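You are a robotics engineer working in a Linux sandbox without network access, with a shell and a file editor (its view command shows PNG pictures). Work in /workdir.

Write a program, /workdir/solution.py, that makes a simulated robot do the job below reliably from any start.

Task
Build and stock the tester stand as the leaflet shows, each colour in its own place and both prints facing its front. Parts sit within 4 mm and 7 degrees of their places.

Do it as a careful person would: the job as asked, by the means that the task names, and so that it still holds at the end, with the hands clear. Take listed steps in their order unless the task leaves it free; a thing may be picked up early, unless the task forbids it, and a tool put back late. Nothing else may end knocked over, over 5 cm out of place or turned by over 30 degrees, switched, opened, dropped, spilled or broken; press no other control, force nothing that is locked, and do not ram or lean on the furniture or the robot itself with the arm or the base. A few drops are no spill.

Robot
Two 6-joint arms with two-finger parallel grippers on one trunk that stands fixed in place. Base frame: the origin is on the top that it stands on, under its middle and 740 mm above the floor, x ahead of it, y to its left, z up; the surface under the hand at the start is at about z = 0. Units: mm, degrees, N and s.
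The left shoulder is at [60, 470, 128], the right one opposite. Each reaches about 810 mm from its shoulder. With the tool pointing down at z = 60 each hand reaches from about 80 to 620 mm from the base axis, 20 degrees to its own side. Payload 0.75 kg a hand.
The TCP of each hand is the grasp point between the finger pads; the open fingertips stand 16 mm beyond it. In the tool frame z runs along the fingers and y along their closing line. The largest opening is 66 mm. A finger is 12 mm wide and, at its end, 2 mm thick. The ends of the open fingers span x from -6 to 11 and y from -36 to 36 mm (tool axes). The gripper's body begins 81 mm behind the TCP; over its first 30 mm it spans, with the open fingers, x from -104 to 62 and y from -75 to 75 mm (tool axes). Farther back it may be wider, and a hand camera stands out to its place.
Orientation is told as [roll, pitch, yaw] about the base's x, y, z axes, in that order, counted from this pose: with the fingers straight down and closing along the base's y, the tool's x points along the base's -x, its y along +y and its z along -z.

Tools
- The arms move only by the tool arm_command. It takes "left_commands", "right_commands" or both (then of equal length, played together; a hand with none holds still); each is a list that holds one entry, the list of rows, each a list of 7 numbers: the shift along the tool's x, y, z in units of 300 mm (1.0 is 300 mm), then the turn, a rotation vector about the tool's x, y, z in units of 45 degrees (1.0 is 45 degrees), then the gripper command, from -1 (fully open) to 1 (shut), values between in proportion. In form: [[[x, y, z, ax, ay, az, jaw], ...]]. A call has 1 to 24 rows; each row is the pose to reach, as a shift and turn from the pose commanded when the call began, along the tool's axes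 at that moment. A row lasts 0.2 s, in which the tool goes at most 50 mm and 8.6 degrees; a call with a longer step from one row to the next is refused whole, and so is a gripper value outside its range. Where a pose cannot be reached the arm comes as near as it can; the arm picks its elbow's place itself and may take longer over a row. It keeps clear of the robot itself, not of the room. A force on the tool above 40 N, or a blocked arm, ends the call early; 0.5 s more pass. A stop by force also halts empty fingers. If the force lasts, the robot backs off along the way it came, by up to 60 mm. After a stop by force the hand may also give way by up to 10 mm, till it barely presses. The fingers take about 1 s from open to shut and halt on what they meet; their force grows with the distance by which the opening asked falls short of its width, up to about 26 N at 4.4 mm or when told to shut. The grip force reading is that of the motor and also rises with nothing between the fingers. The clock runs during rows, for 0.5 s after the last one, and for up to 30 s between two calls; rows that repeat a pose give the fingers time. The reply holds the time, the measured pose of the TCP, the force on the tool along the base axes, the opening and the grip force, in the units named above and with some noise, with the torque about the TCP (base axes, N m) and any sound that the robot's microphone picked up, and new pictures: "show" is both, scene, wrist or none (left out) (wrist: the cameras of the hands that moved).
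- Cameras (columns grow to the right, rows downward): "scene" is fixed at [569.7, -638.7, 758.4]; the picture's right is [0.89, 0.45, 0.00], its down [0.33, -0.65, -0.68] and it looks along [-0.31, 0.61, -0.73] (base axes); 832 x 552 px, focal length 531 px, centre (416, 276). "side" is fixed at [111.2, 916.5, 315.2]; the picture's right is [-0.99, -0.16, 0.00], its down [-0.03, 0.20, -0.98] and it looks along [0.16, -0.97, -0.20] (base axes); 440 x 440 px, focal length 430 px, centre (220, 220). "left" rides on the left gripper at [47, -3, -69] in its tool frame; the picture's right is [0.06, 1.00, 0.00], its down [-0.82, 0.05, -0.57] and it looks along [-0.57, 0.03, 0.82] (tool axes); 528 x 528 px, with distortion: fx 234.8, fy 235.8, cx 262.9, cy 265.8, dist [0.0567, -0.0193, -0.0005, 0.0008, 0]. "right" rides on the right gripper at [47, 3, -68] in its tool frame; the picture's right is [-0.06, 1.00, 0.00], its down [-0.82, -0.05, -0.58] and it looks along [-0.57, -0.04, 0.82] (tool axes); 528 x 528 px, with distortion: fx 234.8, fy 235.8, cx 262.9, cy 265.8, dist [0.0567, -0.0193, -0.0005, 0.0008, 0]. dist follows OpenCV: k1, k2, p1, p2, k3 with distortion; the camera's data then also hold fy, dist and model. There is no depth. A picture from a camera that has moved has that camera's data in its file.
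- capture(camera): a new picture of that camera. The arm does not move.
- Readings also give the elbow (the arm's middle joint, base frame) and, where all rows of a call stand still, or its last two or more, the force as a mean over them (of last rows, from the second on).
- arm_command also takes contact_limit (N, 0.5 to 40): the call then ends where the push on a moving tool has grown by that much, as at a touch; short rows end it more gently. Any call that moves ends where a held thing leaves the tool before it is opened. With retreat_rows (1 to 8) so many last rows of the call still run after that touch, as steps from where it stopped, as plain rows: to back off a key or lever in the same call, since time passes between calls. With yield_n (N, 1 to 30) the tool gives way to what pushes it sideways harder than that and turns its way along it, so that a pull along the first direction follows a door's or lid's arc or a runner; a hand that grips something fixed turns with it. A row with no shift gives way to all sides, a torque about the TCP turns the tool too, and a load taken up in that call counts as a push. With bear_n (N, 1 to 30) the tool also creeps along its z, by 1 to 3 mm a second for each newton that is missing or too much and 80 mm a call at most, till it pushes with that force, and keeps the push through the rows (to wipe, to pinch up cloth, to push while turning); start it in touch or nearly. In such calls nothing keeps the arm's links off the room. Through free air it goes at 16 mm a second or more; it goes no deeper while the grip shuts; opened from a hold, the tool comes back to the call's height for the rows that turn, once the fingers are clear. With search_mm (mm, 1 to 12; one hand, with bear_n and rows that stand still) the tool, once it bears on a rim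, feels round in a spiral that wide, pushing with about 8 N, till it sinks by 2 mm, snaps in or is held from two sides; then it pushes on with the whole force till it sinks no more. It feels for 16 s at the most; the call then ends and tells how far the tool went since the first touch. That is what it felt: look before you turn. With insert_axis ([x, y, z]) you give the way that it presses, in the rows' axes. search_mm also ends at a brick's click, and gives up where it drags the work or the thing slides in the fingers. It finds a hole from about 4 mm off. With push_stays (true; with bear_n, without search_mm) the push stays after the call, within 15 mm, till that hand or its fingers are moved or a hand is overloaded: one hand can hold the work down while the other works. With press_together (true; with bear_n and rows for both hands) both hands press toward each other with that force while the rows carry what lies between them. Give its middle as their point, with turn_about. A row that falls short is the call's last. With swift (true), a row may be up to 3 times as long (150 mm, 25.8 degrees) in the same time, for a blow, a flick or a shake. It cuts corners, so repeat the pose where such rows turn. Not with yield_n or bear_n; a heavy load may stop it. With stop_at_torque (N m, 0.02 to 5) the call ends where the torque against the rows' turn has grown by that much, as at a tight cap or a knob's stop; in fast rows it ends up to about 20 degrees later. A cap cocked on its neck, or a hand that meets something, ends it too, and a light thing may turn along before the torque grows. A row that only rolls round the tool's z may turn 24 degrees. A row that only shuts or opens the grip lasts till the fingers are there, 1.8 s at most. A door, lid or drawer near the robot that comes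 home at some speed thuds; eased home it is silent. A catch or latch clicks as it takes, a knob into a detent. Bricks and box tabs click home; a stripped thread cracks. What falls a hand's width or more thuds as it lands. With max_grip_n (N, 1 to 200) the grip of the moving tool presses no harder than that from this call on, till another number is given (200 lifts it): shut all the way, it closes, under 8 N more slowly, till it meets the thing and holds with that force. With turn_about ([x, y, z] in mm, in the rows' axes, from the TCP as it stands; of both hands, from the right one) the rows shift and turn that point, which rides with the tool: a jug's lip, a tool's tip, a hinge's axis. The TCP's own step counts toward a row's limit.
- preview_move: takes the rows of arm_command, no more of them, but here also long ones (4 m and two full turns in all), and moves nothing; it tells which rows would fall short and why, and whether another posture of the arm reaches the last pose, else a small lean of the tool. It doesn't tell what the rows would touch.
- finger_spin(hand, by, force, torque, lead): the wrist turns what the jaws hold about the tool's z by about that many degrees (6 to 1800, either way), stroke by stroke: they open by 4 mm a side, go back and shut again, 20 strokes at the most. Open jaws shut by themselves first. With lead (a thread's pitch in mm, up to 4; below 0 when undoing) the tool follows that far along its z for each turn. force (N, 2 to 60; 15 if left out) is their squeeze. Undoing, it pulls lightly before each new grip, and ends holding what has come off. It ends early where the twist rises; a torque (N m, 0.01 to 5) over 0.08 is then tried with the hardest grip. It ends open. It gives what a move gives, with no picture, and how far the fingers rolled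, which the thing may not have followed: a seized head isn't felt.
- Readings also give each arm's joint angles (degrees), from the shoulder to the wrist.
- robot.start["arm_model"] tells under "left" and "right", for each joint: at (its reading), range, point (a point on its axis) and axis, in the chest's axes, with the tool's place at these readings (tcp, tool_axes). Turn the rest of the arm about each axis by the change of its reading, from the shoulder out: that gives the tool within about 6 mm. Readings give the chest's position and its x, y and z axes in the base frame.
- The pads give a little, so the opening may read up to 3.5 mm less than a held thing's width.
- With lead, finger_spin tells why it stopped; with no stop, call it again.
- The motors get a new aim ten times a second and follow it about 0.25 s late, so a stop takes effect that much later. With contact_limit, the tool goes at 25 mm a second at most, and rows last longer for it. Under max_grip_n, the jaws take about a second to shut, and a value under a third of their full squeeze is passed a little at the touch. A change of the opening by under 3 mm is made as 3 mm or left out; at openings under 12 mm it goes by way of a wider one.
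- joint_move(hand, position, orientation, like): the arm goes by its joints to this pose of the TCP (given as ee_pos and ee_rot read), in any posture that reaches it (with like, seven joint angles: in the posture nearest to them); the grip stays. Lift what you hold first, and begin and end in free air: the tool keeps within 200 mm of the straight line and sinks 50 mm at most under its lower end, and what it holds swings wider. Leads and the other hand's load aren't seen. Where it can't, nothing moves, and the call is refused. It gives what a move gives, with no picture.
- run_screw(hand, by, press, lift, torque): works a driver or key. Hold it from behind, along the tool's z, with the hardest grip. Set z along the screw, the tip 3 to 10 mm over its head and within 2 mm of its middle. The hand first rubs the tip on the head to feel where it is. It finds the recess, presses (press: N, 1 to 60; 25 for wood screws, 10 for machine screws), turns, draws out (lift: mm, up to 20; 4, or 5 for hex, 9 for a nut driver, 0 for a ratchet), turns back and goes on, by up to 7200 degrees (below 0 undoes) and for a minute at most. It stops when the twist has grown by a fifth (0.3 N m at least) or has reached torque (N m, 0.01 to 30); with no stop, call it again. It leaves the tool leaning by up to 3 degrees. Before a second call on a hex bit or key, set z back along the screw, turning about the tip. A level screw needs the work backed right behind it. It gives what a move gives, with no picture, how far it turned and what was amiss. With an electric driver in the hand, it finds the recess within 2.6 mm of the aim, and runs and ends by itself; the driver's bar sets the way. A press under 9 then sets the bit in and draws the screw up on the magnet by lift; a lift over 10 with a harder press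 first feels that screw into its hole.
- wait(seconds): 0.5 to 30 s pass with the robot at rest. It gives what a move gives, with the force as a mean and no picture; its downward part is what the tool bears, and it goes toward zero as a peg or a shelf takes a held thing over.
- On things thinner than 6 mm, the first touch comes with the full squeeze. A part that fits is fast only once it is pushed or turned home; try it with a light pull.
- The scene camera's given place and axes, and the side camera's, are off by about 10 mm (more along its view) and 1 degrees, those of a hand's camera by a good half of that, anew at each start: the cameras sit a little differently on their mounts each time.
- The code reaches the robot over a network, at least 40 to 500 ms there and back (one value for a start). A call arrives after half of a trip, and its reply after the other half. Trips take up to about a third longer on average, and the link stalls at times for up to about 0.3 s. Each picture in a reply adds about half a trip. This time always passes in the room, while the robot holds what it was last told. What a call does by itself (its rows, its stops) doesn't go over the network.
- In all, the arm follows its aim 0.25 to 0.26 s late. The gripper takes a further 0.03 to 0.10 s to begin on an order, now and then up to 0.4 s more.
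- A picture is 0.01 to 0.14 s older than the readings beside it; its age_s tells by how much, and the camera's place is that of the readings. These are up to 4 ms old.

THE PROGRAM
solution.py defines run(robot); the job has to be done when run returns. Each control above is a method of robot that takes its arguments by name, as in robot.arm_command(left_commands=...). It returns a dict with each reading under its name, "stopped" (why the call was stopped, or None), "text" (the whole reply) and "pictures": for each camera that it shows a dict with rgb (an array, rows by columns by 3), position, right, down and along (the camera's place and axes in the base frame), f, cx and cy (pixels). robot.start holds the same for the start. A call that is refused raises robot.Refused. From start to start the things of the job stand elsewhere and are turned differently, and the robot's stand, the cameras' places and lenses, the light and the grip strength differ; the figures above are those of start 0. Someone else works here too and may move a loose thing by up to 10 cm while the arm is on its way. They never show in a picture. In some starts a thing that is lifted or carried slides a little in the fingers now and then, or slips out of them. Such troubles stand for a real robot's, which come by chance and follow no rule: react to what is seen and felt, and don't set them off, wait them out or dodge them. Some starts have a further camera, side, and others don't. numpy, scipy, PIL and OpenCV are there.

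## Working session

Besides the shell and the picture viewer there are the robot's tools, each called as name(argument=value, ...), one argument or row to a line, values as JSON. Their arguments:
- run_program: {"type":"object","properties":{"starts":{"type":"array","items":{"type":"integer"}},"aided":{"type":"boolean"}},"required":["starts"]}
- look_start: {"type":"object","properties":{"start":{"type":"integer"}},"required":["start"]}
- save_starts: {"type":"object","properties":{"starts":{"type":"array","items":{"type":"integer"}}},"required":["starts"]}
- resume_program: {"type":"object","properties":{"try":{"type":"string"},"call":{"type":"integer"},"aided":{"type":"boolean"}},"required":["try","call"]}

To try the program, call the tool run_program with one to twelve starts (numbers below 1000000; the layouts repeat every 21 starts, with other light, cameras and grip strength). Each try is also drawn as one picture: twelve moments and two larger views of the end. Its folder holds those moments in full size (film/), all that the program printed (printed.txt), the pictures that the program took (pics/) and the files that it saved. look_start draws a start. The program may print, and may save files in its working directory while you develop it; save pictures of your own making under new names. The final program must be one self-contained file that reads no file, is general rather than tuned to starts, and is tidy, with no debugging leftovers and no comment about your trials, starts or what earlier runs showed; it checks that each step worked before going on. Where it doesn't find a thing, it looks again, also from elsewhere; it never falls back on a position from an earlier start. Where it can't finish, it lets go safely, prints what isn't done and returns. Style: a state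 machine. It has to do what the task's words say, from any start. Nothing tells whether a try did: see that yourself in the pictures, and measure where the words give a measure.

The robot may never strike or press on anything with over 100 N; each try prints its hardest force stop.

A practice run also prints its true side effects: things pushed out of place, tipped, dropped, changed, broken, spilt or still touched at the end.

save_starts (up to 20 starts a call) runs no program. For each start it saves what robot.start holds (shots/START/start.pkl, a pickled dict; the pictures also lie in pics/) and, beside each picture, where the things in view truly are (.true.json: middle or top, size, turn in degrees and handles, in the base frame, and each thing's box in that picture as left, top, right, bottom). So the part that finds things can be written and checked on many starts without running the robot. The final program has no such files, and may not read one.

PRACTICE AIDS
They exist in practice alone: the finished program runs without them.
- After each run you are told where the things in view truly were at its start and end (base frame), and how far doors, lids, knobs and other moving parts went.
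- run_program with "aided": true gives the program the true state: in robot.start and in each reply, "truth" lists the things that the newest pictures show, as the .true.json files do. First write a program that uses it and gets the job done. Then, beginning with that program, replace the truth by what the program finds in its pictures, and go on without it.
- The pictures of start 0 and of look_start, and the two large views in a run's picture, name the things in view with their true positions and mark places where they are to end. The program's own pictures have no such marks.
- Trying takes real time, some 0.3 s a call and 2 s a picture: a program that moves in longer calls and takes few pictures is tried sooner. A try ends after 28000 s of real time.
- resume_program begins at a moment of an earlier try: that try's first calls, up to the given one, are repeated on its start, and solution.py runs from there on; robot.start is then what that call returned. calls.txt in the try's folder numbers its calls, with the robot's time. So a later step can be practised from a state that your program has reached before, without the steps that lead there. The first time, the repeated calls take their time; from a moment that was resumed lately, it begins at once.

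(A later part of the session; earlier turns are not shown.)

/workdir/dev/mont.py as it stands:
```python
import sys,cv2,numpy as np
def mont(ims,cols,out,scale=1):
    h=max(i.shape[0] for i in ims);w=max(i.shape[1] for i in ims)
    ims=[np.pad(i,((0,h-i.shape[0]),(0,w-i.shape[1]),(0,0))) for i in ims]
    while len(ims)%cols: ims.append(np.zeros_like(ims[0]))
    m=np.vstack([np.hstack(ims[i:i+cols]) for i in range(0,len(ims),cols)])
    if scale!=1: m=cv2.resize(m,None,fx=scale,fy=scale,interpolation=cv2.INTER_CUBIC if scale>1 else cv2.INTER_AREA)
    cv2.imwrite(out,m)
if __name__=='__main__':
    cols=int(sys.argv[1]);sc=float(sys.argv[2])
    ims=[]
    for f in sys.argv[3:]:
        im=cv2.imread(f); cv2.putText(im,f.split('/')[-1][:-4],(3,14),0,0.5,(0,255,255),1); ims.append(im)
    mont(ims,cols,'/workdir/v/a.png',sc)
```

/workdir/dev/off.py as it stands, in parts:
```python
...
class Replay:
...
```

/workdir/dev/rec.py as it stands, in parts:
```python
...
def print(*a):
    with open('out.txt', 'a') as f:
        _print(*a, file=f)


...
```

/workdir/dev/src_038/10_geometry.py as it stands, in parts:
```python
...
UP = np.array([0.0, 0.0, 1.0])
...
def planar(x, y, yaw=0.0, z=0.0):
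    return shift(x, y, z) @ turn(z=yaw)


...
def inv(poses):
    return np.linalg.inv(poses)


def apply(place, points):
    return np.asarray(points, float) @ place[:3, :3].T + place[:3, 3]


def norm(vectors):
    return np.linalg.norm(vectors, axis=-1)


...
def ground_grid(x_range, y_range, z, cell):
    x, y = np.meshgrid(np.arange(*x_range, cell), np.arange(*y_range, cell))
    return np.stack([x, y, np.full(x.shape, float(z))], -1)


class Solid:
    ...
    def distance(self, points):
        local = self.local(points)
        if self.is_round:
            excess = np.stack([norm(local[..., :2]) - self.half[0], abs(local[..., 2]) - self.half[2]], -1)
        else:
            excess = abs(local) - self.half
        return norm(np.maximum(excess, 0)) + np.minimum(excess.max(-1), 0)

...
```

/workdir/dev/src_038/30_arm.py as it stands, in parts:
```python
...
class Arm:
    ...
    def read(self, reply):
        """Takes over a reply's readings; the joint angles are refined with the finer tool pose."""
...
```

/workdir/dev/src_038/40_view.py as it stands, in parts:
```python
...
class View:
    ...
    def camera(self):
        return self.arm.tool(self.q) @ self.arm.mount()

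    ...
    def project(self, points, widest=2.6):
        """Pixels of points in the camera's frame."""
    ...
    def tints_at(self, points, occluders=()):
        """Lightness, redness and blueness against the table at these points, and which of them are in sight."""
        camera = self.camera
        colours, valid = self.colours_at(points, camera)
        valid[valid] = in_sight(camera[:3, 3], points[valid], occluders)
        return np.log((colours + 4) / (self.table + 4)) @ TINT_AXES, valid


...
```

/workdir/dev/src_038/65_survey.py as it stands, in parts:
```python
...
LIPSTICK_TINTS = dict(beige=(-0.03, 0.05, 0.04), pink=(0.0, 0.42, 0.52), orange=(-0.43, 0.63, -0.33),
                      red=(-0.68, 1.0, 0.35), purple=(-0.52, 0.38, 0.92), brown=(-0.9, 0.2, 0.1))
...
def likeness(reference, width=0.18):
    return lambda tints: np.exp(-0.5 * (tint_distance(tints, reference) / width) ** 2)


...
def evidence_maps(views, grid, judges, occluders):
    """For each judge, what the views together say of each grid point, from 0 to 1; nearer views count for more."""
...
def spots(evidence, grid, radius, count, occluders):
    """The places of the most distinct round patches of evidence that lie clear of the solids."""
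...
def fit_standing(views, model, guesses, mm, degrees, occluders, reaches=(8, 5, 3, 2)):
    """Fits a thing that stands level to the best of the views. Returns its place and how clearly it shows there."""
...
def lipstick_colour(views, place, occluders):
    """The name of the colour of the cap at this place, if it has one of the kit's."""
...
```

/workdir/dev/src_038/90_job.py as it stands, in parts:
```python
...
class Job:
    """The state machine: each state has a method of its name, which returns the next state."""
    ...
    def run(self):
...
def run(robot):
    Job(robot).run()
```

View /workdir/runs/038_start149/film.png

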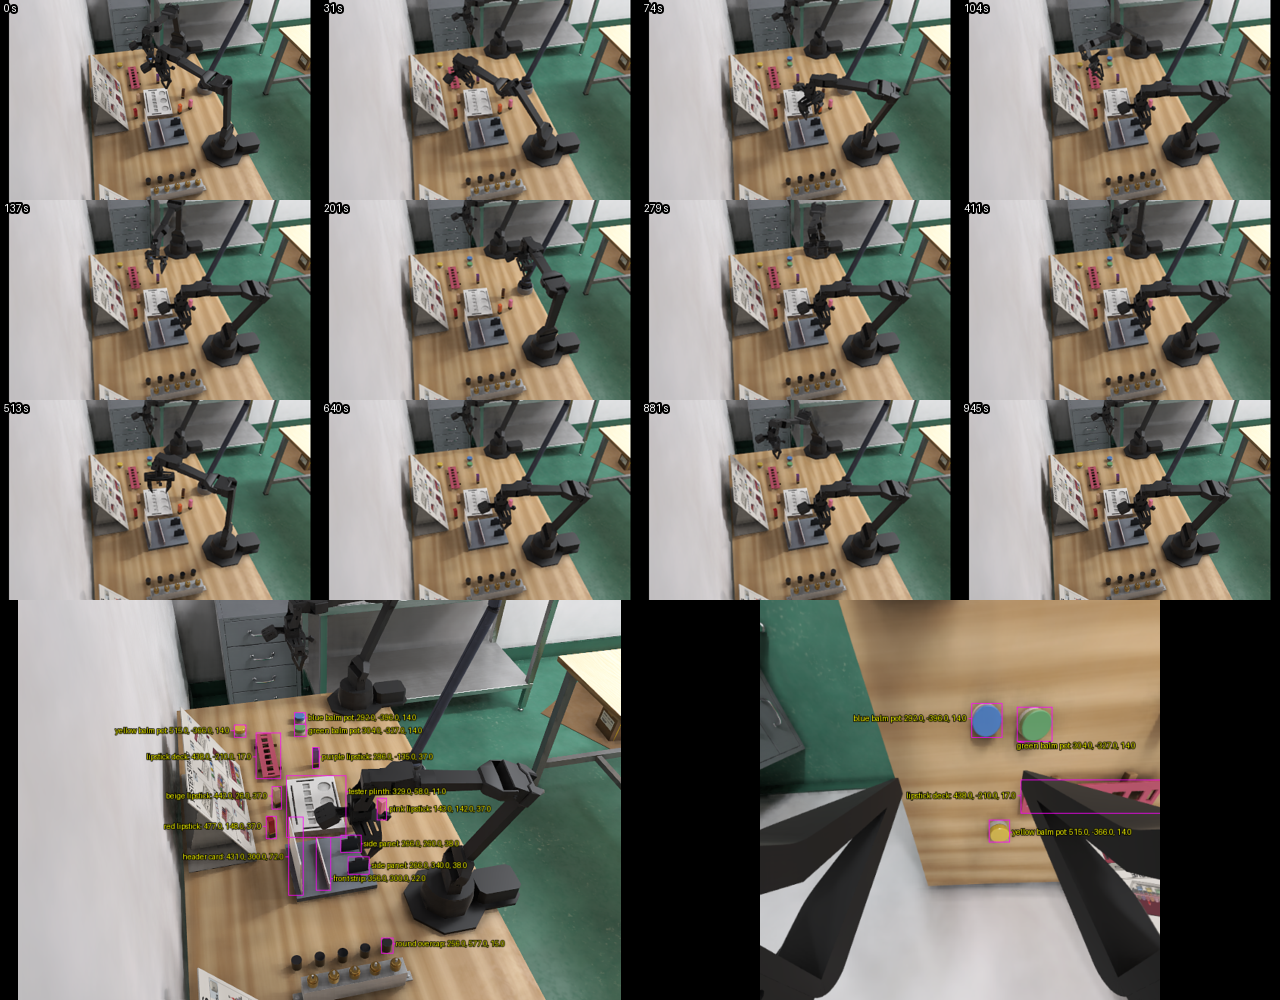

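```bash
cd /workdir && cat dev/spy.py | head -120; cat dev/t_same.py; cat runs/038_start149/printed.txt | cut -c1-250 | head -60
```

```text
# ---- dev only: logging by wrapping
def tw(T): return untwist(T)/np.repeat([1,DEG],3)
def _wrap_state(name):
    f=getattr(Job,name)
    def g(self):
        TAG['tag']=name+(' '+self.part.name if self.part else '');TAG['job']=self;n=len(LOG);t0=time.process_time()
        try: r=f(self)
        finally:
            if time.process_time()-t0>8: print('  cpu',name,round(time.process_time()-t0))
        c=self.cell
        if name=='calibrate': note('cal',cals=[a.calibration for a in c.arms],mounts=[a.rough_mount for a in c.arms],plinth=c.plinth)
        if name in('survey','search'): note('map',places={p.name:p.place for p in c.parts},plinth=c.plinth);print(name,'call',len(LOG),[(p.name[:3],*p.place[:2,3].round().astype(int).tolist()) for p in (c.parts if name=='survey' else []) if p.place is not None])
        if name=='choose' and self.transfer:
            t=self.transfer;print('==',self.part.name,t.arm.name,'cost',round(t.cost,1),'tilt',round(np.arctan2(-t.grip[2,0],-t.grip[2,2])/DEG),apply(t.grip,PINCH).round(),'seat' if t.socket is not None and norm(t.socket[:3,3]-self.part.seat[:3,3])<5 else 'RELAY','call',len(LOG))
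        if name=='grasp': print(' grasp gap',self.transfer.arm.gap,tw(inv(self.transfer.grip@shift(*PINCH))@self.transfer.arm.grip@shift(*PINCH))[[0,2,4]])
        if name=='align' and r is State.INSERT:
            a=self.transfer.arm;print(' hover',len(LOG)-n,'calls',tw(inv(self.mouth)@a.held_place()),'mouth',tw(inv(self.goal)@self.mouth)[:2])
        return r
    setattr(Job,name,g)
for _s in State:
    if _s is not State.END: _wrap_state(_s.name.lower())
_sp=Job.sight_part
def sp(self,*a):
    b=self.part.place;TAG['m']=None
    try: return _sp(self,*a)
    finally:
        m=TAG['m']
        if m is not None:
            note('pre',name=self.part.name,guess=b,fit=m.place,grip=self.transfer.grip,arm=self.transfer.arm.name,clarity=m.clarity)
            print(' pre',tw(inv(b)@m.place)[[0,1,2,5]],'%.2f'%m.clarity,m.count)
Job.sight_part=sp
_me=match_edges
def match_edges(*a,**k):
    m=_me(*a,**k);TAG['m']=m;return m
_fh=find_in_hand
def find_in_hand(view,arm,touched):
    m=_fh(view,arm,touched);print(' hand',tw(arm.grip@m.place),'%.2f'%m.clarity,m.count,'gap',arm.gap)
    note('over',name=arm.held.name,grip=arm.grip,fit=m.place,arm=arm.name,clarity=m.clarity);return m
_tp=Cell.track_plinth
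def tp(self,view):
    b=self.plinth;r=_tp(self,view);m=TAG['m'];print(' plinth',tw(inv(b)@m.place),'%.2f'%m.clarity,m.count)
    note('plinth',view=view.at,guess=b,fit=m.place,arm=view.arm.name,clarity=m.clarity,count=m.count);return r
Cell.track_plinth=tp
_fs=find_seated
def find_seated(view,part,place,occ):
    m=_fs(view,part,place,occ);print(' seated',tw(inv(place)@m.place),'%.2f'%m.clarity,m.count)
    note('seated',view=view.at,name=part.name,guess=place,fit=m.place,arm=view.arm.name,clarity=m.clarity,count=m.count);return m
_sink=sink
def sink(arm,goal,mouth):
    out=[];pl=arm.play
    def play(*a,**k):
        try: pl(*a,**k)
        finally: e=tw(inv(goal)@arm.held_place());out.append('%.1f(%.1f,%.1f)'%(e[2],e[0],e[1]))
    arm.play=play
    try: return _sink(arm,goal,mouth)
    finally: del arm.play;print(' sink',*out);note('sink',name=arm.held.name,arm=arm.name,goal=goal,mouth=mouth,grip=arm.grip,n=len(out))
_mg=measured_grip
def measured_grip(view,arm):
    g=_mg(view,arm);print(' measured',tw(arm.grip@inv(g)),'gap',arm.gap)
    note('measured',name=arm.held.name,grip=arm.grip,fit=inv(g),arm=arm.name);return g
_fl=find_lost
def find_lost(views,part,*a):
    p=_fl(views,part,*a)
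    print(' lost',len(views),None if p is None else (part.solids(p)[0].place[:3,3].round(1),p[2,:3]),[(t['centre'],t['tilt']) for o in LOG[-1:] for t in o.get('truth',[]) if t['name'] in part.name])
    return p
def DBG(part,f,cl,m,ov): print('    ?',part.solids(f)[0].place[:3,3].round(),f[2,:3],'cl %.2f merit %.2f'%(cl,m),ov)
_vi=View.__init__
def vi(self,*a): _vi(self,*a);self.at=len(LOG)-1
View.__init__=vi
exec(open('/workdir/dev/off.py').read())
class Same(Replay):
    worst=0
    def __getattr__(s,name):
        f=Replay.__getattr__(s,name)
        def call(**kw):
            o=f(**kw)
            for k,v in kw.items():
                if k.endswith('commands'):
                    a,b=np.array(v),np.array(o['args'][k])
                    if a.shape!=b.shape: raise EndOfLog('shape at %d'%s.i)
                    Same.worst=max(Same.worst,abs(a-b).max())
            return o
        return call
r=Same(sys.argv[1])
try: run(r)
except EndOfLog as e: print('end',e)
print(sys.argv[1],r.i,len(r.log)-1,'worst',Same.worst)
calls 331 pictures 155 cpu 164 t 944.7
```

```bash
cd /workdir && cat > dev/t_149.py <<'E'
exec(open('/workdir/dev/off.py').read())
d='runs/038_start149'
r=Replay(d);j=Job(r)
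_fl=find_lipstick
ST={}
def find_lipstick(views,lip,occ,area,level=0):
    if lip.colour=='beige':
        ST.setdefault('calls',[]).append((list(views),occ));
        grid = ground_grid(*area, level + 7, 3)
        foot = evidence_maps(views, grid, [darkness], occ)[0]
        cap = evidence_maps(views, grid + 55 * UP, [likeness(LIPSTICK_TINTS[lip.colour], 0.25)], occ)[0]
        evidence = np.sqrt(cv2.GaussianBlur(foot, (0, 0), 2) * cap)
        k=np.unravel_index(norm(grid[...,:2]-[442,26]).argmin(),foot.shape)
        print('views',len(views),'at truth foot',foot[k],'cap',cap[k],'ev',evidence[k], [round(s.distance(np.array([442,26,12.])),0) for s in occ if s.distance(np.array([442,26,12.]))<40])
        for guess in spots(evidence, grid + 5 * UP, 11, 8, occ):
            guesses = [guess @ planar(0, 0, yaw, level) for yaw in (0, 30, 60)]
            place, clarity = fit_standing(views, lip.edges, guesses, 5, 15, occ)
            print('  ',guess[:2,3],place[:2,3],'%.2f'%clarity,lipstick_colour(views, place, occ))
        if len(ST['calls'])==1: 
            cv2.imwrite('/tmp/ev.png',np.hstack([np.clip(m*255,0,255).astype('u1') for m in (foot,cap,evidence)]))
        if len(ST['calls'])==3: raise EndOfLog
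    return _fl(views,lip,occ,area,level)
try: j.run()
except EndOfLog as e: print('end',e)
views,occ=ST['calls'][0]
lip=[p for p in j.cell.parts if p.colour=='beige'][0]
print([(p.name,p.place[:2,3].round()) for p in j.cell.parts if p.place is not None],j.cell.plinth[:2,3])
pl=planar(442,26)
ims=[]
for v in views:
    u=v.project(apply(inv(v.camera)@pl,np.array([[0,0,37.]])))[0]
    t,val=v.tints_at(apply(pl, [(x, y, z) for x in (-3, 3) for y in (-3, 3) for z in (42, 52, 62, 70)]),occ)
    if 20<u[0]<508 and 20<u[1]<508:
        im=np.pad(np.ascontiguousarray(v.rgb[:,:,::-1]),((60,60),(60,60),(0,0)))[int(u[1]):int(u[1])+120,int(u[0]):int(u[0])+120]
        ims.append(cv2.resize(im,None,fx=2,fy=2,interpolation=cv2.INTER_CUBIC))
        print(round(norm(v.camera[:3,3]-pl[:3,3])),val.sum(),np.median(t[val],0) if val.any() else None)
while len(ims)%5: ims.append(ims[0]*0)
cv2.imwrite('/tmp/a.png',np.vstack([np.hstack(ims[i:i+5]) for i in range(0,len(ims),5)]))
E
sed -i 's/^r=Replay(d);j=Job(r)/_V=View.__init__\ndef _vi(s,p,a): _V(s,p,a);s.rgb=p["rgb"]\nView.__init__=_vi\nr=Replay(d);j=Job(r)/' dev/t_149.py; time python dev/t_149.py
```

```text
views 31 at truth foot 0.1073265880419877 cap 0.8831052101760113 ev 0.33599696447155397 []
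   [ 299. -134.] [ 301.07 -137.33] 0.27 beige
   [155. 142.] [154.69 138.78] 0.25 beige
   [233. 166.] [234.32 168.82] 0.26 beige
   [ 467. -251.] [ 469.09 -252.21] 0.24 beige
   [170.  37.] [171.14  43.81] 0.23 beige
   [413. 148.] [408.58 151.95] 0.30 beige
   [410.  28.] [409.68  25.33] 0.30 beige
   [ 470. -125.] [ 470.69 -127.46] 0.28 beige
survey: not found yet: beige lipstick
views 42 at truth foot 0.14712307761583568 cap 0.8868593296064878 ev 0.36616714764209435 []
   [ 299. -134.] [ 301.07 -137.33] 0.27 beige
   [155. 142.] [154.69 138.78] 0.25 beige
   [170.  37.] [171.14  43.81] 0.23 beige
   [ 467. -251.] [ 467.34 -252.05] 0.31 beige
   [410.  28.] [409.68  25.33] 0.30 beige
   [413. 148.] [408.33 152.13] 0.29 beige
   [233. 166.] [234.32 168.82] 0.26 beige
   [ 470. -125.] [ 464.87 -128.62] 0.25 beige
survey: not found yet: beige lipstick
views 42 at truth foot 0.23286713859994027 cap 0.897460879656519 ev 0.4188981650250785 []
   [ 299. -134.] [ 301.1  -137.14] 0.23 beige
   [152. 148.] [156.37 146.19] 0.27 beige
   [ 467. -251.] [ 467.01 -251.79] 0.32 beige
   [ 470. -125.] [ 464.17 -128.42] 0.26 beige
   [170.  37.] [165.82  38.55] 0.28 beige
   [410.  31.] [410.44  31.4 ] 0.32 beige
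   [ 467. -293.] [ 469.06 -290.88] 0.25 beige
   [ -61. -434.] [ -55.92 -424.42] 0.25 None
end 
[('first side panel', array([255., 262.])), ('second side panel', array([254., 342.])), ('lipstick deck', array([ 428., -209.])), ('pink lipstick', array([132., 142.])), ('orange lipstick', array([204., 165.])), ('red lipstick', array([465., 149.])), ('purple lipstick', array([ 276., -134.])), ('brown lipstick', array([148.,  41.])), ('green balm pot', array([ 295., -327.])), ('yellow balm pot', array([ 506., -365.])), ('blue balm pot', array([ 284., -396.])), ('header card', array([420., 302.])), ('front strip', array([345., 302.]))] [317.52  58.68]
412 16 [ 0.05 -0.    0.12]
304 13 [0.11 0.   0.12]
298 16 [ 0.16 -0.    0.11]
282 10 [ 0.21 -0.01  0.12]
284 16 [0.13 0.   0.1 ]
345 16 [-0.   0.   0.1]
327 9 [-0.03  0.01  0.08]
388 16 [ 0.14 -0.    0.12]
340 16 [ 0.11 -0.    0.12]
337 16 [ 0.16 -0.    0.1 ]
323 16 [ 0.28 -0.03  0.13]
306 16 [ 0.16 -0.    0.12]
244 16 [-0.16  0.03 -0.02]
245 16 [-0.07  0.02  0.06]
372 16 [-0.1   0.02  0.02]
484 0 None
424 16 [0.06 0.   0.12]
534 16 [ 0.11 -0.01  0.14]
611 0 None
537 16 [ 0.04 -0.01  0.12]
469 0 None
412 14 [0.16 0.01 0.04]
363 16 [ 0.14 -0.    0.08]
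real	1m14.202s
user	1m34.047s
sys	0m0.899s
```

View /tmp/a.png

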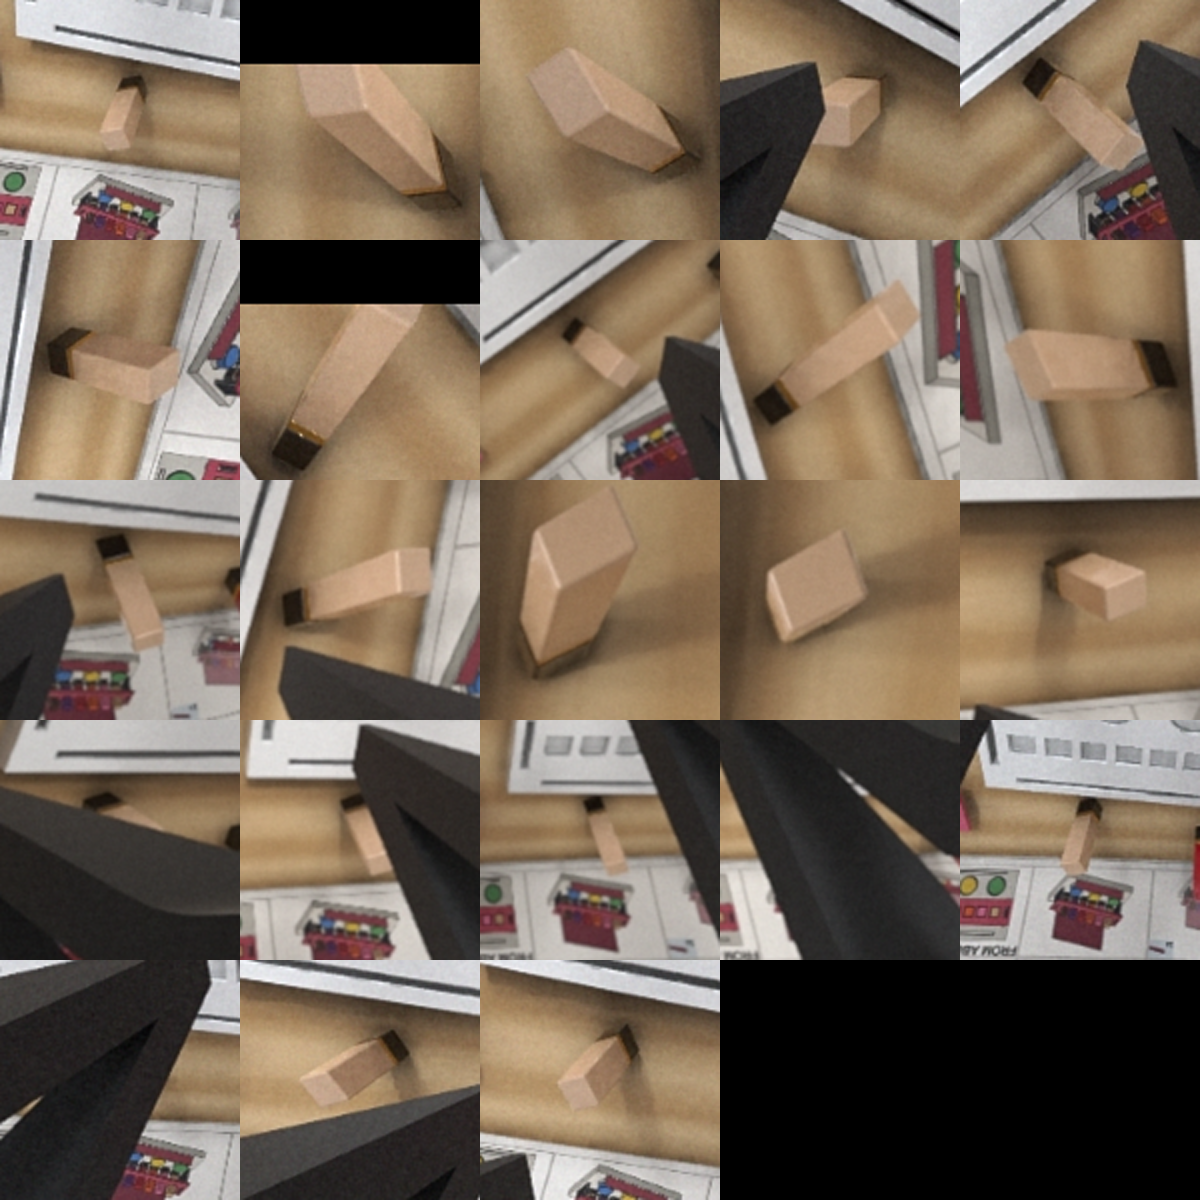

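View /tmp/ev.png

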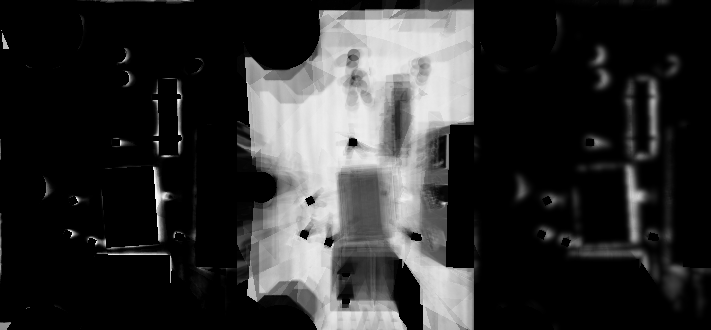

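```bash
cd /workdir && cat dev/src/40_view.py; grep -n "class Lipstick" -A40 dev/src/50_parts.py
```

```text
# ---------------------------------------------------------------- pictures

# One finger in the tool frame, its y counted from the pad: the corners of its blade and of its root.
FINGER_PIECES = (np.array([(8.9, -0.4, 14), (8.9, 2.3, 14), (-1.4, 0, 15.1), (-25, 6.2, -49), (-24, 7, -57),
                           (-18.7, 7.7, -60), (19.5, 5.9, -39.5), (20, 27.5, -43)]),
                 np.array([(26, 5.2, -45), (26, 45, -45), (28, 5.2, -55), (21, 6, -61), (21, 45, -61),
                           (-18.7, 7.7, -60), (-18.7, 7.7, -81), (-18.7, 45, -81)]))


TINT_AXES = np.array([[1 / 3, 1, 0], [1 / 3, -1, -1], [1 / 3, 0, 1]])


def camera_pose(picture):
    left, _, right = np.linalg.svd(np.array([picture["right"], picture["down"], picture["along"]]).T)
    return pose(left @ right, picture["position"])


class View:
    """A hand camera's picture with the readings that belong to it."""

    def __init__(self, picture, arm):
        self.arm, self.q, self.gap = arm, arm.q, arm.gap
        self.image = cv2.GaussianBlur(picture["rgb"].astype(np.float32), (0, 0), 0.8)
        self.focal = np.array([picture["f"], picture.get("fy", picture["f"])])
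        self.centre = np.array([picture["cx"], picture["cy"]])
        self.distortion = picture.get("dist", np.zeros(5))
        self.mask_fingers()

    @property
    def camera(self):
        return self.arm.tool(self.q) @ self.arm.mount()

    def mask_fingers(self, margin=3):
        mask = np.zeros(self.image.shape[:2], np.uint8)
        for side, corners in itertools.product((-1, 1), FINGER_PIECES):
            points = np.linspace(corners[:, None], corners[None], 7).reshape(-1, 3)
            points = apply(inv(self.arm.mount()), (points + [0, self.gap / 2, 0]) * [1, side, 1])
            cv2.fillConvexPoly(mask, cv2.convexHull(self.project(points, 6).round().astype(np.int32)), 1)
        self.usable = 1 - cv2.dilate(mask, np.ones((2 * margin + 1,) * 2, np.uint8))

    def unmask_bright(self):
        """Takes back the generous margin round the fingers wherever the picture is too bright for them."""
        self.usable |= self.image.max(-1) > 0.5 * self.table[0]

    def project(self, points, widest=2.6):
        """Pixels of points in the camera's frame."""
        flat = points[..., :2] / np.maximum(points[..., 2:], 1e-3)
        flat = flat * np.minimum(1, widest / (norm(flat)[..., None] + 1e-9))
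        x, y = flat[..., 0], flat[..., 1]
        k1, k2, p1, p2, k3 = self.distortion
        r = np.minimum(x * x + y * y, 2.8)
        gain = 1 + r * (k1 + r * (k2 + r * k3))
        bent = np.stack([x * gain + 2 * p1 * x * y + p2 * (r + 2 * x * x),
                         y * gain + p1 * (r + 2 * y * y) + 2 * p2 * x * y], -1)
        return bent * self.focal + self.centre

    def sample(self, pixels):
        """The colours at these pixels, and whether they are in the picture and clear of the fingers."""
        flat = pixels.reshape(-1, 2).astype(np.float32)
        grid = np.concatenate([flat, np.zeros((-len(flat) % 256, 2), np.float32)]).reshape(-1, 256, 2)
        colours = cv2.remap(self.image, grid, None, cv2.INTER_LINEAR, borderMode=cv2.BORDER_REPLICATE)
        valid = cv2.remap(self.usable, grid, None, cv2.INTER_NEAREST)
        return (colours.reshape(-1, 3)[:len(flat)].reshape(pixels.shape[:-1] + (3,)),
                valid.reshape(-1)[:len(flat)].reshape(pixels.shape[:-1]) > 0)

    def colours_at(self, points, camera=None):
        """The colours at points of the base frame."""
        return self.sample(self.project(apply(inv(self.camera if camera is None else camera), points)))

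    def table(self):
        """The colour of the wooden top in this picture."""
        colours, valid = self.colours_at(ground_grid((0, 560), (-520, 420), 0, 8))
        red, green, blue = np.moveaxis(colours + 1, -1, 0)
        wooden = valid & (red > 1.05 * green) & (green > 1.15 * blue) & (red < 1.6 * green) & (green > 40)
        return np.median(colours[wooden], 0) if wooden.sum() > 20 else np.array([160.0, 128.0, 90.0])

    def tints_at(self, points, occluders=()):
        """Lightness, redness and blueness against the table at these points, and which of them are in sight."""
        camera = self.camera
        colours, valid = self.colours_at(points, camera)
        valid[valid] = in_sight(camera[:3, 3], points[valid], occluders)
        return np.log((colours + 4) / (self.table + 4)) @ TINT_AXES, valid


# ---------------------------------------------------------------- edge models
# An edge sample is a row: point, tangent, the way into the surface, colour contrast, weight.

WHITE, RED, BLUISH = (0.0, 0.2, 0.8), (0.7, -0.7, 0.0), (-0.8, 0.0, 0.8)
DARK, BRIGHT, ANY = (-0.4, -0.4, -0.2), (0.2, 0.4, 0.4), (0.0, 0.0, 0.0)


def line_edge(start, end, inward, contrast, weight=1.0, step=4.0, margin=2.0):
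    start, end = np.array(start, float), np.array(end, float)
    length = norm(end - start)
    tangent = (end - start) / length
    margin = min(margin, length / 3)
    along = np.linspace(margin, length - margin, max(3, int(length / step)))[:, None]
    return np.hstack([start + along * tangent, np.tile(np.r_[tangent, inward, contrast, weight], (len(along), 1))])


def rim_edges(x, y, width, depth, z, contrast, weight=1.0, is_hole=True, step=4.0):
    """The rim of a level rectangle."""
    corners = [(-1, -1), (1, -1), (1, 1), (-1, 1)]
    points = [(x + a * width / 2, y + b * depth / 2, z) for a, b in corners]
    outward = np.array([(0, -1, 0), (1, 0, 0), (0, 1, 0), (-1, 0, 0)]) * (1 if is_hole else -1)
    return np.vstack([line_edge(points[i], points[(i + 1) % 4], outward[i], contrast, weight, step) for i in range(4)])


def circle_edges(x, y, radius, z, contrast, weight=1.0, is_hole=True, count=32):
    angles = np.arange(count) * 2 * np.pi / count
    radial = np.stack([np.cos(angles), np.sin(angles), 0 * angles], 1)
    return np.hstack([[x, y, z] + radius * radial, np.cross(UP, radial), radial * (1 if is_hole else -1),
                      np.tile(np.r_[contrast, weight], (count, 1))])


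def box_edges(solid, eye, contrast, bevel=0.0, creases=0.0, step=4.0, is_glossy=False):
    """The outline of a box as the eye sees it, and with a weight of their own the edges inside it.

    A glossy face mirrors the room when it is seen aslant, so its outline counts less then.
    """
    local, half, edges = solid.local(eye), solid.half - bevel, []
    for axis in range(3):
        first, second = (axis + 1) % 3, (axis + 2) % 3
        for a, b in itertools.product((-1, 1), repeat=2):
            normals = np.eye(3)[[first, second]] * [[a], [b]]
            middle, along = normals.sum(0) * half, np.eye(3)[axis]
            facing = normals @ (local - middle) / norm(local - middle)
            if facing.max() <= 0 or (facing.min() > 0 and not creases):
                continue
            if facing.min() > 0:
                outward = normals.sum(0) / np.sqrt(2)
                style = (-normals[facing.argmin()], ANY, creases)
            else:
                outward = np.cross(along, local - middle)
                outward *= np.sign(outward @ normals.sum(0)) / norm(outward)
                style = (-outward, contrast, np.clip(2.5 * facing.max(), 0.3, 1) if is_glossy else 1.0)
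            middle = middle + bevel * outward
            edges.append(line_edge(middle - along * half[axis], middle + along * half[axis], *style, step=step))
    return placed_edges(np.vstack(edges), solid.place)


def placed_edges(edges, place):
    result = edges.copy()
    result[:, :3] = apply(place, edges[:, :3])
    for column in (3, 6):
        result[:, column:column + 3] = edges[:, column:column + 3] @ place[:3, :3].T
    return result


def without_contrast(edges):
    return edges * np.r_[np.ones(9), ANY, 1]


def wall_slant(edges, eye):
    """For rim edges: how far the wall under them is turned toward the eye, as a tangent."""
    sight = eye - edges[:, :3]
    return -(sight * edges[:, 6:9]).sum(1) / sight[:, 2]


class Match:
    """A model's pose that fits a picture, how sure it is, the share of its edges that were found and how clearly."""

    def __init__(self, place, covariance, support=0.0, count=0, clarity=0.0):
        self.place, self.covariance, self.support, self.count, self.clarity = place, covariance, support, count, clarity


def project_edges(view, relative, edges):
    """Where the edge samples lie in the picture, their normals there, and the pixels to a mm along them."""
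    pixels = view.project(apply(relative, edges[:, :3]))
    along = view.project(apply(relative, edges[:, :3] + edges[:, 3:6] * 0.5)) - pixels
    inward = view.project(apply(relative, edges[:, :3] + edges[:, 6:9] * 0.5)) - pixels
    normals = along[:, ::-1] * [-1, 1] / (norm(along)[:, None] + 1e-9)
    return pixels, normals * np.where((normals * inward).sum(1) < 0, -1, 1)[:, None], 2 * norm(along)


def edge_strength(steps, contrast):
    """How much colour steps look like the expected contrast; without one, any step counts."""
    return np.where(contrast.any(-1), (steps * contrast).sum(-1), norm(steps) * 0.6)


def search_edges(view, pixels, normals, contrast, reach):
    """The offset and the strength of the best edge along each normal, and whether it was in view."""
    stride = 0.5 if reach < 8 else 1.0
    offsets = np.arange(-reach - 1.5, reach + 1.51, stride)
    colours, valid = view.sample(pixels[:, None] + offsets[:, None] * normals[:, None])
    strength = edge_strength(colours[:, 2:] - colours[:, :-2], contrast[:, None]) / (2 * stride)
    strength = np.where(valid[:, 2:] & valid[:, :-2], strength, 0)
    offsets = offsets[2:-2]
    before, middle, after = strength[:, :-2], strength[:, 1:-1], strength[:, 2:]
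    peaks = (middle >= before) & (middle > after) & (middle > 0) & valid[:, :-4] & valid[:, 4:]
    best = np.argmax(peaks * np.sqrt(abs(middle)) * np.exp(-0.5 * (offsets / reach) ** 2), 1)
    a, b, c, is_peak = (values[np.arange(len(best)), best] for values in (before, middle, after, peaks))
    fine = np.clip((a - c) / (2 * (a - 2 * b + c) - 1e-9), -1, 1)
    centre = len(offsets) // 2 + 2
    return offsets[best] + fine * stride, b * is_peak, valid[:, centre - 3:centre + 4].all(1)


def visible_edges(model, camera, place, occluders):
    edges = model(apply(inv(place), camera[:3, 3]))
    points = apply(place, edges[:, :3])
    return edges[(apply(inv(camera), points)[:, 2] > 15) & in_sight(camera[:3, 3], points, occluders)]


class EdgeFinds:
    """The edges that one view shows near where a model's edges are expected."""

    def __init__(self, view, camera, edges, place, reach):
        self.view, self.to_camera, self.points = view, inv(camera), edges[:, :3]
        pixels, self.normals, scale = project_edges(view, self.to_camera @ place, edges)
        offsets, self.strength, self.in_view = search_edges(view, pixels, self.normals, edges[:, 9:12], reach)
        self.targets = pixels + offsets[:, None] * self.normals
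        self.worth = edges[:, 12] * self.in_view * np.clip(scale, 0.3, 3)

    def system(self, place):
        """How the model's edges move along their normals with its pose and, last, by how much they miss the finds."""
        relative = self.to_camera @ place
        points = apply(relative, self.points)
        pixels = self.view.project(points)
        pulls = np.stack([((self.view.project(points + 0.01 * axis) - pixels) * self.normals).sum(1) / 0.01
                          for axis in relative[:3, :3].T], 1)
        return np.column_stack([pulls, np.cross(self.points, pulls), ((self.targets - pixels) * self.normals).sum(1)])


def match_in_views(sights, model, guess, covariance, reaches, occluders=(), start=None):
    """Fits the model's pose to the edges in the views, each given with its camera's pose.

    The covariance, in the model's frame, holds the pose to the guess.
    """
    place, prior = guess if start is None else start, inv(covariance)
    for reach in reaches:
        visible = [(view, camera, visible_edges(model, camera, place, occluders)) for view, camera in sights]
        finds = [EdgeFinds(*sight, place, reach) for sight in visible if len(sight[2]) >= 6]
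        if not finds:
            return Match(place, covariance)
        worth, strength = np.concatenate([(found.worth, found.strength) for found in finds], 1)
        trust = worth * np.clip((strength - 1.2) / 3, 0, 1) / 0.8 ** 2
        for _ in range(4):
            rows = np.vstack([found.system(place) for found in finds])
            system, misses = rows[:, :6], rows[:, 6]
            weights = trust / (1 + (misses / max(0.5, reach / 5)) ** 2) / max(1, reach / 4)
            information = prior + system.T @ (system * weights[:, None])
            pull = system.T @ (weights * misses) - prior @ untwist(inv(guess) @ place)
            place = place @ twist(np.linalg.solve(information, pull))
    shares = worth / max(worth.sum(), 1e-9)
    return Match(place, inv(information), shares @ ((strength > 2) & (abs(misses) < 1.2)),
                 sum(found.in_view.sum() for found in finds),
                 shares @ (strength / (strength + 3) * np.exp(-0.5 * misses ** 2)))


def match_edges(view, camera, model, guess, covariance, reaches, occluders=(), start=None):
    return match_in_views([(view, camera)], model, guess, covariance, reaches, occluders, start)


def finger_edges(gap):
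    lines = (((8.8, -0.45, 14), (-1.4, 0, 15.1), (0, 0, -1), 1.5), ((-1.4, 0, 15.1), (-22.4, 5.8, -42), (1, 0, 0), 2),
             ((8.9, 2.3, 13.9), (16.5, 19.6, -25), (-1, -1, 0), 2))
    return np.vstack([line_edge(*(np.array([start, end, inward]) + np.outer([1, 1, 0], [0, gap / 2, 0])) * [1, side, 1],
                                DARK, step=step) for side in (-1, 1) for start, end, inward, step in lines])


def find_mount(view):
    """Where the camera truly sits on the hand, from the outline of the fingers; None if they do not show well."""
    view.usable[:] = 1
    edges, tool = finger_edges(view.gap), inv(view.arm.rough_mount)
    normals = project_edges(view, tool, edges)[1]
    across = np.arange(-16, 17, 1.5)
    shifts = np.stack(np.meshgrid(across, across, np.arange(-28, 29, 2)), -1).reshape(-1, 3)
    pixels = view.project(apply(tool, edges[::3, :3]) + shifts[:, None])
    outside, inside = (np.log(view.sample(pixels + way * normals[::3])[0].sum(-1) + 30) for way in (-4, 4))
    start = shift(*shifts[np.clip(outside - inside, -0.3, 0.6).mean(1).argmax()]) @ tool
    match = match_edges(view, np.eye(4), lambda eye: edges, tool, moved(spread((6, 6, 12), 0.6), inv(tool)),
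                        (10, 7, 5, 3, 2, 2), start=start)
    return inv(match.place) if match.support > 0.75 else None
203:class Lipstick(Kind):
204-    solids, symmetries = (block(19, 19, 0, 74),), (0, 90, 180, 270)
205-    depth = DECK_TOP - LIPSTICK_FLOOR
206-    holds = (Hold(19, 5, 2, [(pinch((0, 0, z), azimuth, tilt), cost + tilt_cost(tilt))
207-                             for azimuth in symmetries for z, cost in ((59, 0), (63, 3))
208-                             for tilt in (-80, -70, -60, -50, -40, -30, -20, -10, 0, 15, 30, 45, 55)]),
209-             Hold(19, 5, 4, [(shift(z=z) @ turn(z=side) @ turn(y=90) @ pinch((0, 0, -1), azimuth, tilt),
210-                              20 + abs(z - 37) / 5 + tilt_cost(tilt))
211-                             for side in symmetries for azimuth in (0, 180) for z in (37, 15, 59)
212-                             for tilt in (-25, 0, 20)]))
213-
214-    def edges(self, eye, colour):
215-        edges = box_edges(block(18.6, 18.6, 0, 73.8), eye, ANY, bevel=1.8, creases=1.0, step=2)
216-        edges[edges[:, 5] != 0, 12] *= 0.5
217-        edges[(edges[:, 2] < 17) & (edges[:, 12] > 0.4), 9:12] = DARK
218-        edges[(edges[:, 2] < 2) & (edges[:, 5] == 0), 12] = 0.4
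219-        band = rim_edges(0, 0, 19, 19, 18, DARK, 1.5, step=2)
220-        band = band[(band[:, 6:9] * (eye - band[:, :3])).sum(1) > 0.1 * norm(eye)]
221-        band[:, 6:9] = -UP
222-        return np.vstack([edges, band])
223-
224-
225-class Pot(Kind):
226-    solids, symmetries = (block(40, 40, 0, 28, is_round=True),), range(0, 360, 15)
227-    depth, shortfall, pivots = PLINTH_TOP - POT_FLOOR, 3.0, ()
228-    holds = (Hold(40, 5, 2.5, [(pinch((0, 0, 15), azimuth, tilt), tilt_cost(tilt))
229-                               for azimuth in symmetries for tilt in range(-50, 31, 10)]),
230-             Hold(40, 5, 5, [(pinch((0, 0, 15), azimuth, side * tilt), 20 + abs(tilt - 90) / 10)
231-                             for azimuth in symmetries for side in (-1, 1) for tilt in (45, 70, 90, 110, 135)]))
232-    CONTRASTS = dict(green=(-0.8, 0.7, 0), yellow=(0.35, 0.4, -0.85), blue=(-0.7, 0, 0.7))
233-
234-    def edges(self, eye, colour):
235-        lid = self.CONTRASTS[colour]
236-        top, seam, foot = (circle_edges(0, 0, radius, z, contrast, is_hole=False, count=60)
237-                           for radius, z, contrast in ((19.7, 27.3, lid), (19.9, 15.7, lid), (19.5, 0.7, WHITE)))
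238-        is_near = (seam[:, 6:9] * (eye - seam[:, :3])).sum(1) < 0
239-        if eye[2] - 28 > 0.55 * norm(eye[:2]):
240-            return np.where(is_near[:, None], seam, top)
241-        # Seen from its side, the jar shows as well as the lid.
242-        top[:, 6:9], seam[:, 6:9], foot[:, 6:9] = -UP, UP, UP
243-        if eye[2] < -0.55 * norm(eye[:2]):
```

```bash
cd /workdir && ls -d runs/02[47]_start* runs/03[248]_start* | wc -l; grep -n "def occluders" -A14 dev/src/70_cell.py; grep -n "def calibrate" -A45 dev/src/70_cell.py; grep -n "darkness\|find_lipstick\|lipstick_colour\|spots(" dev/src/*.py; df -h /workdir | tail -1
```

```text
60
37:    def occluders(self, ignored=(), with_plinth=True):
38-        """The solids that are known to stand in the way of a view."""
39-        unseen = self.fixtures.get("unseen parts", []) + UNSEEN_LEAFLET
40-        return [solid for solid in self.obstacles(None, ignored, with_plinth) if solid not in unseen]
41-
42-    def skin(self, arm):
43-        return hand_skin(arm.opening) if arm.held is None else loaded_skin(arm.held.kind, arm.width, arm.grip)
44-
45-    def travel(self, arm, goal):
46-        """Takes the arm through free air to these joint readings."""
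47-        ends, skin, solids = np.array([arm.q, goal]), self.skin(arm), self.obstacles(arm)
48-        path = plan_path(arm, ends, skin, solids, 12) or plan_path(arm, ends, skin, solids, 3)
49-        if path is None:
50-            raise Setback("no free way for the %s arm" % arm.name)
51-        arm.follow(path)
102:    def calibrate(self):
103-        """Learns where each hand truly is by looking at the plinth from many postures. Returns the views."""
104-        sightings = []
105-        for arm in self.arms:
106-            self.park(self.other(arm))
107-            view, match = self.first_sight_of_plinth(arm)
108-            sightings.append((view, inv(view.camera) @ match.place, match.covariance))
109-            self.plinth, misses = calibrate(self.arms, sightings, levelled(match.place))
110-            orientations = attitudes(range(-180, 180, 20), (-30, -15, 0, 15, 30), (-25, 0, 25))
111-            tools = self.free(arm, viewpoints(arm, self.plinth[:3, 3], (215, 270), orientations), 22)
112-            for goal in sorted(informative(arm, tools, 8), key=lambda q: q[5]):
113-                self.travel(arm, goal)
114-                view = arm.look()
115-                match = find_plinth(view)
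116-                if match:
117-                    sightings.append((view, inv(view.camera) @ match.place, match.covariance))
118-                    self.plinth, misses = calibrate(self.arms, sightings, self.plinth)
119-            if sum(sighting[0].arm is arm and miss < 4 for sighting, miss in zip(sightings, misses)) < 5:
120-                raise Setback("too few clear views of the plinth from the %s hand" % arm.name)
121-        return [sighting[0] for sighting in sightings]
122-
123-    def widen_view(self, arm):
124-        """Has the empty fingers open with the next move, if there is room for that."""
125-        if arm_clearance(arm, arm.q[None], hand_skin(Arm.OPEN), self.occluders())[0] > 3:
126-            arm.opening = Arm.OPEN
127-
128-    def view_of(self, arm, target, distances, orientations, room=15.0):
129-        """A picture of the target from the handiest of these viewpoints, or None if none is to be had."""
130-        tools = self.free(arm, viewpoints(arm, target, distances, orientations), room)
131-        if not len(tools):
132-            return None
133-        self.travel(arm, self.nearest(arm, tools))
134-        return arm.look()
135-
136-    def views_around(self, target, count, distances, yaws, tilts=(-20, 0, 20)):
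137-        """Pictures of the target from so many of these sides, taken by whichever empty hand gets there."""
138-        views = []
139-        for yaw in yaws:
140-            orientations = attitudes((yaw - 20, yaw, yaw + 20), tilts, (-15, 0, 15))
141-            for arm in sorted(self.arms, key=lambda arm: norm(arm.chain.shoulder - target)):
142-                is_wanted = len(views) < count and arm.held is None
143-                if is_wanted and arm.reaches(viewpoints(arm, target, distances, orientations)).any():
144-                    self.park(self.other(arm))
145-                    self.widen_view(arm)
146-                    view = self.view_of(arm, target, distances, orientations)
147-                    if view:
dev/src/50_parts.py:342:def kit(lipstick_colours, pot_colours):
dev/src/50_parts.py:348:              for colour, x in zip(lipstick_colours, LIPSTICK_X)),
dev/src/65_survey.py:22:def darkness(tints):
dev/src/65_survey.py:41:def spots(evidence, grid, radius, count, occluders):
dev/src/65_survey.py:178:                    for guess in spots(evidence, grid, 20, 2, occluders) for level in levels)
dev/src/65_survey.py:181:def lipstick_colour(views, place, occluders):
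dev/src/65_survey.py:192:def find_lipstick(views, lipstick, occluders, area, level=0):
dev/src/65_survey.py:195:    foot = evidence_maps(views, grid, [darkness], occluders)[0]
dev/src/65_survey.py:198:    for guess in spots(evidence, grid + 5 * UP, 11, 8, occluders):
dev/src/65_survey.py:201:        if clarity > CLEAR + 0.03 and lipstick_colour(views, place, occluders) == lipstick.colour:
dev/src/67_fallen.py:9:        return [([block(19, 19, 0, 18)], darkness),
dev/src/67_fallen.py:16:    return [(kind.solids, darkness if kind is PANEL else likeness(DECK_TINT, 0.25))]
dev/src/67_fallen.py:178:        finds = (find_lipstick(views, part, occluders, area, level) for level in (0, PLINTH_TOP, DECK_TOP))
dev/src/80_transfer.py:89:def free_spots(cell, part, near):
dev/src/80_transfer.py:102:    seat, spots = cell.plinth @ part.seat, free_spots(cell, part, (part.place[:3, 3] + cell.plinth[:3, 3]) / 2)
dev/src/80_transfer.py:172:                                      for spot in free_spots(cell, part, foot)]), 5)
dev/src/90_job.py:130:                part.place = (find_pot if part.kind is POT else find_lipstick)(views, part, cell.occluders(), TABLE)
/dev/vda        252G  9.9G   72G  13% /
```

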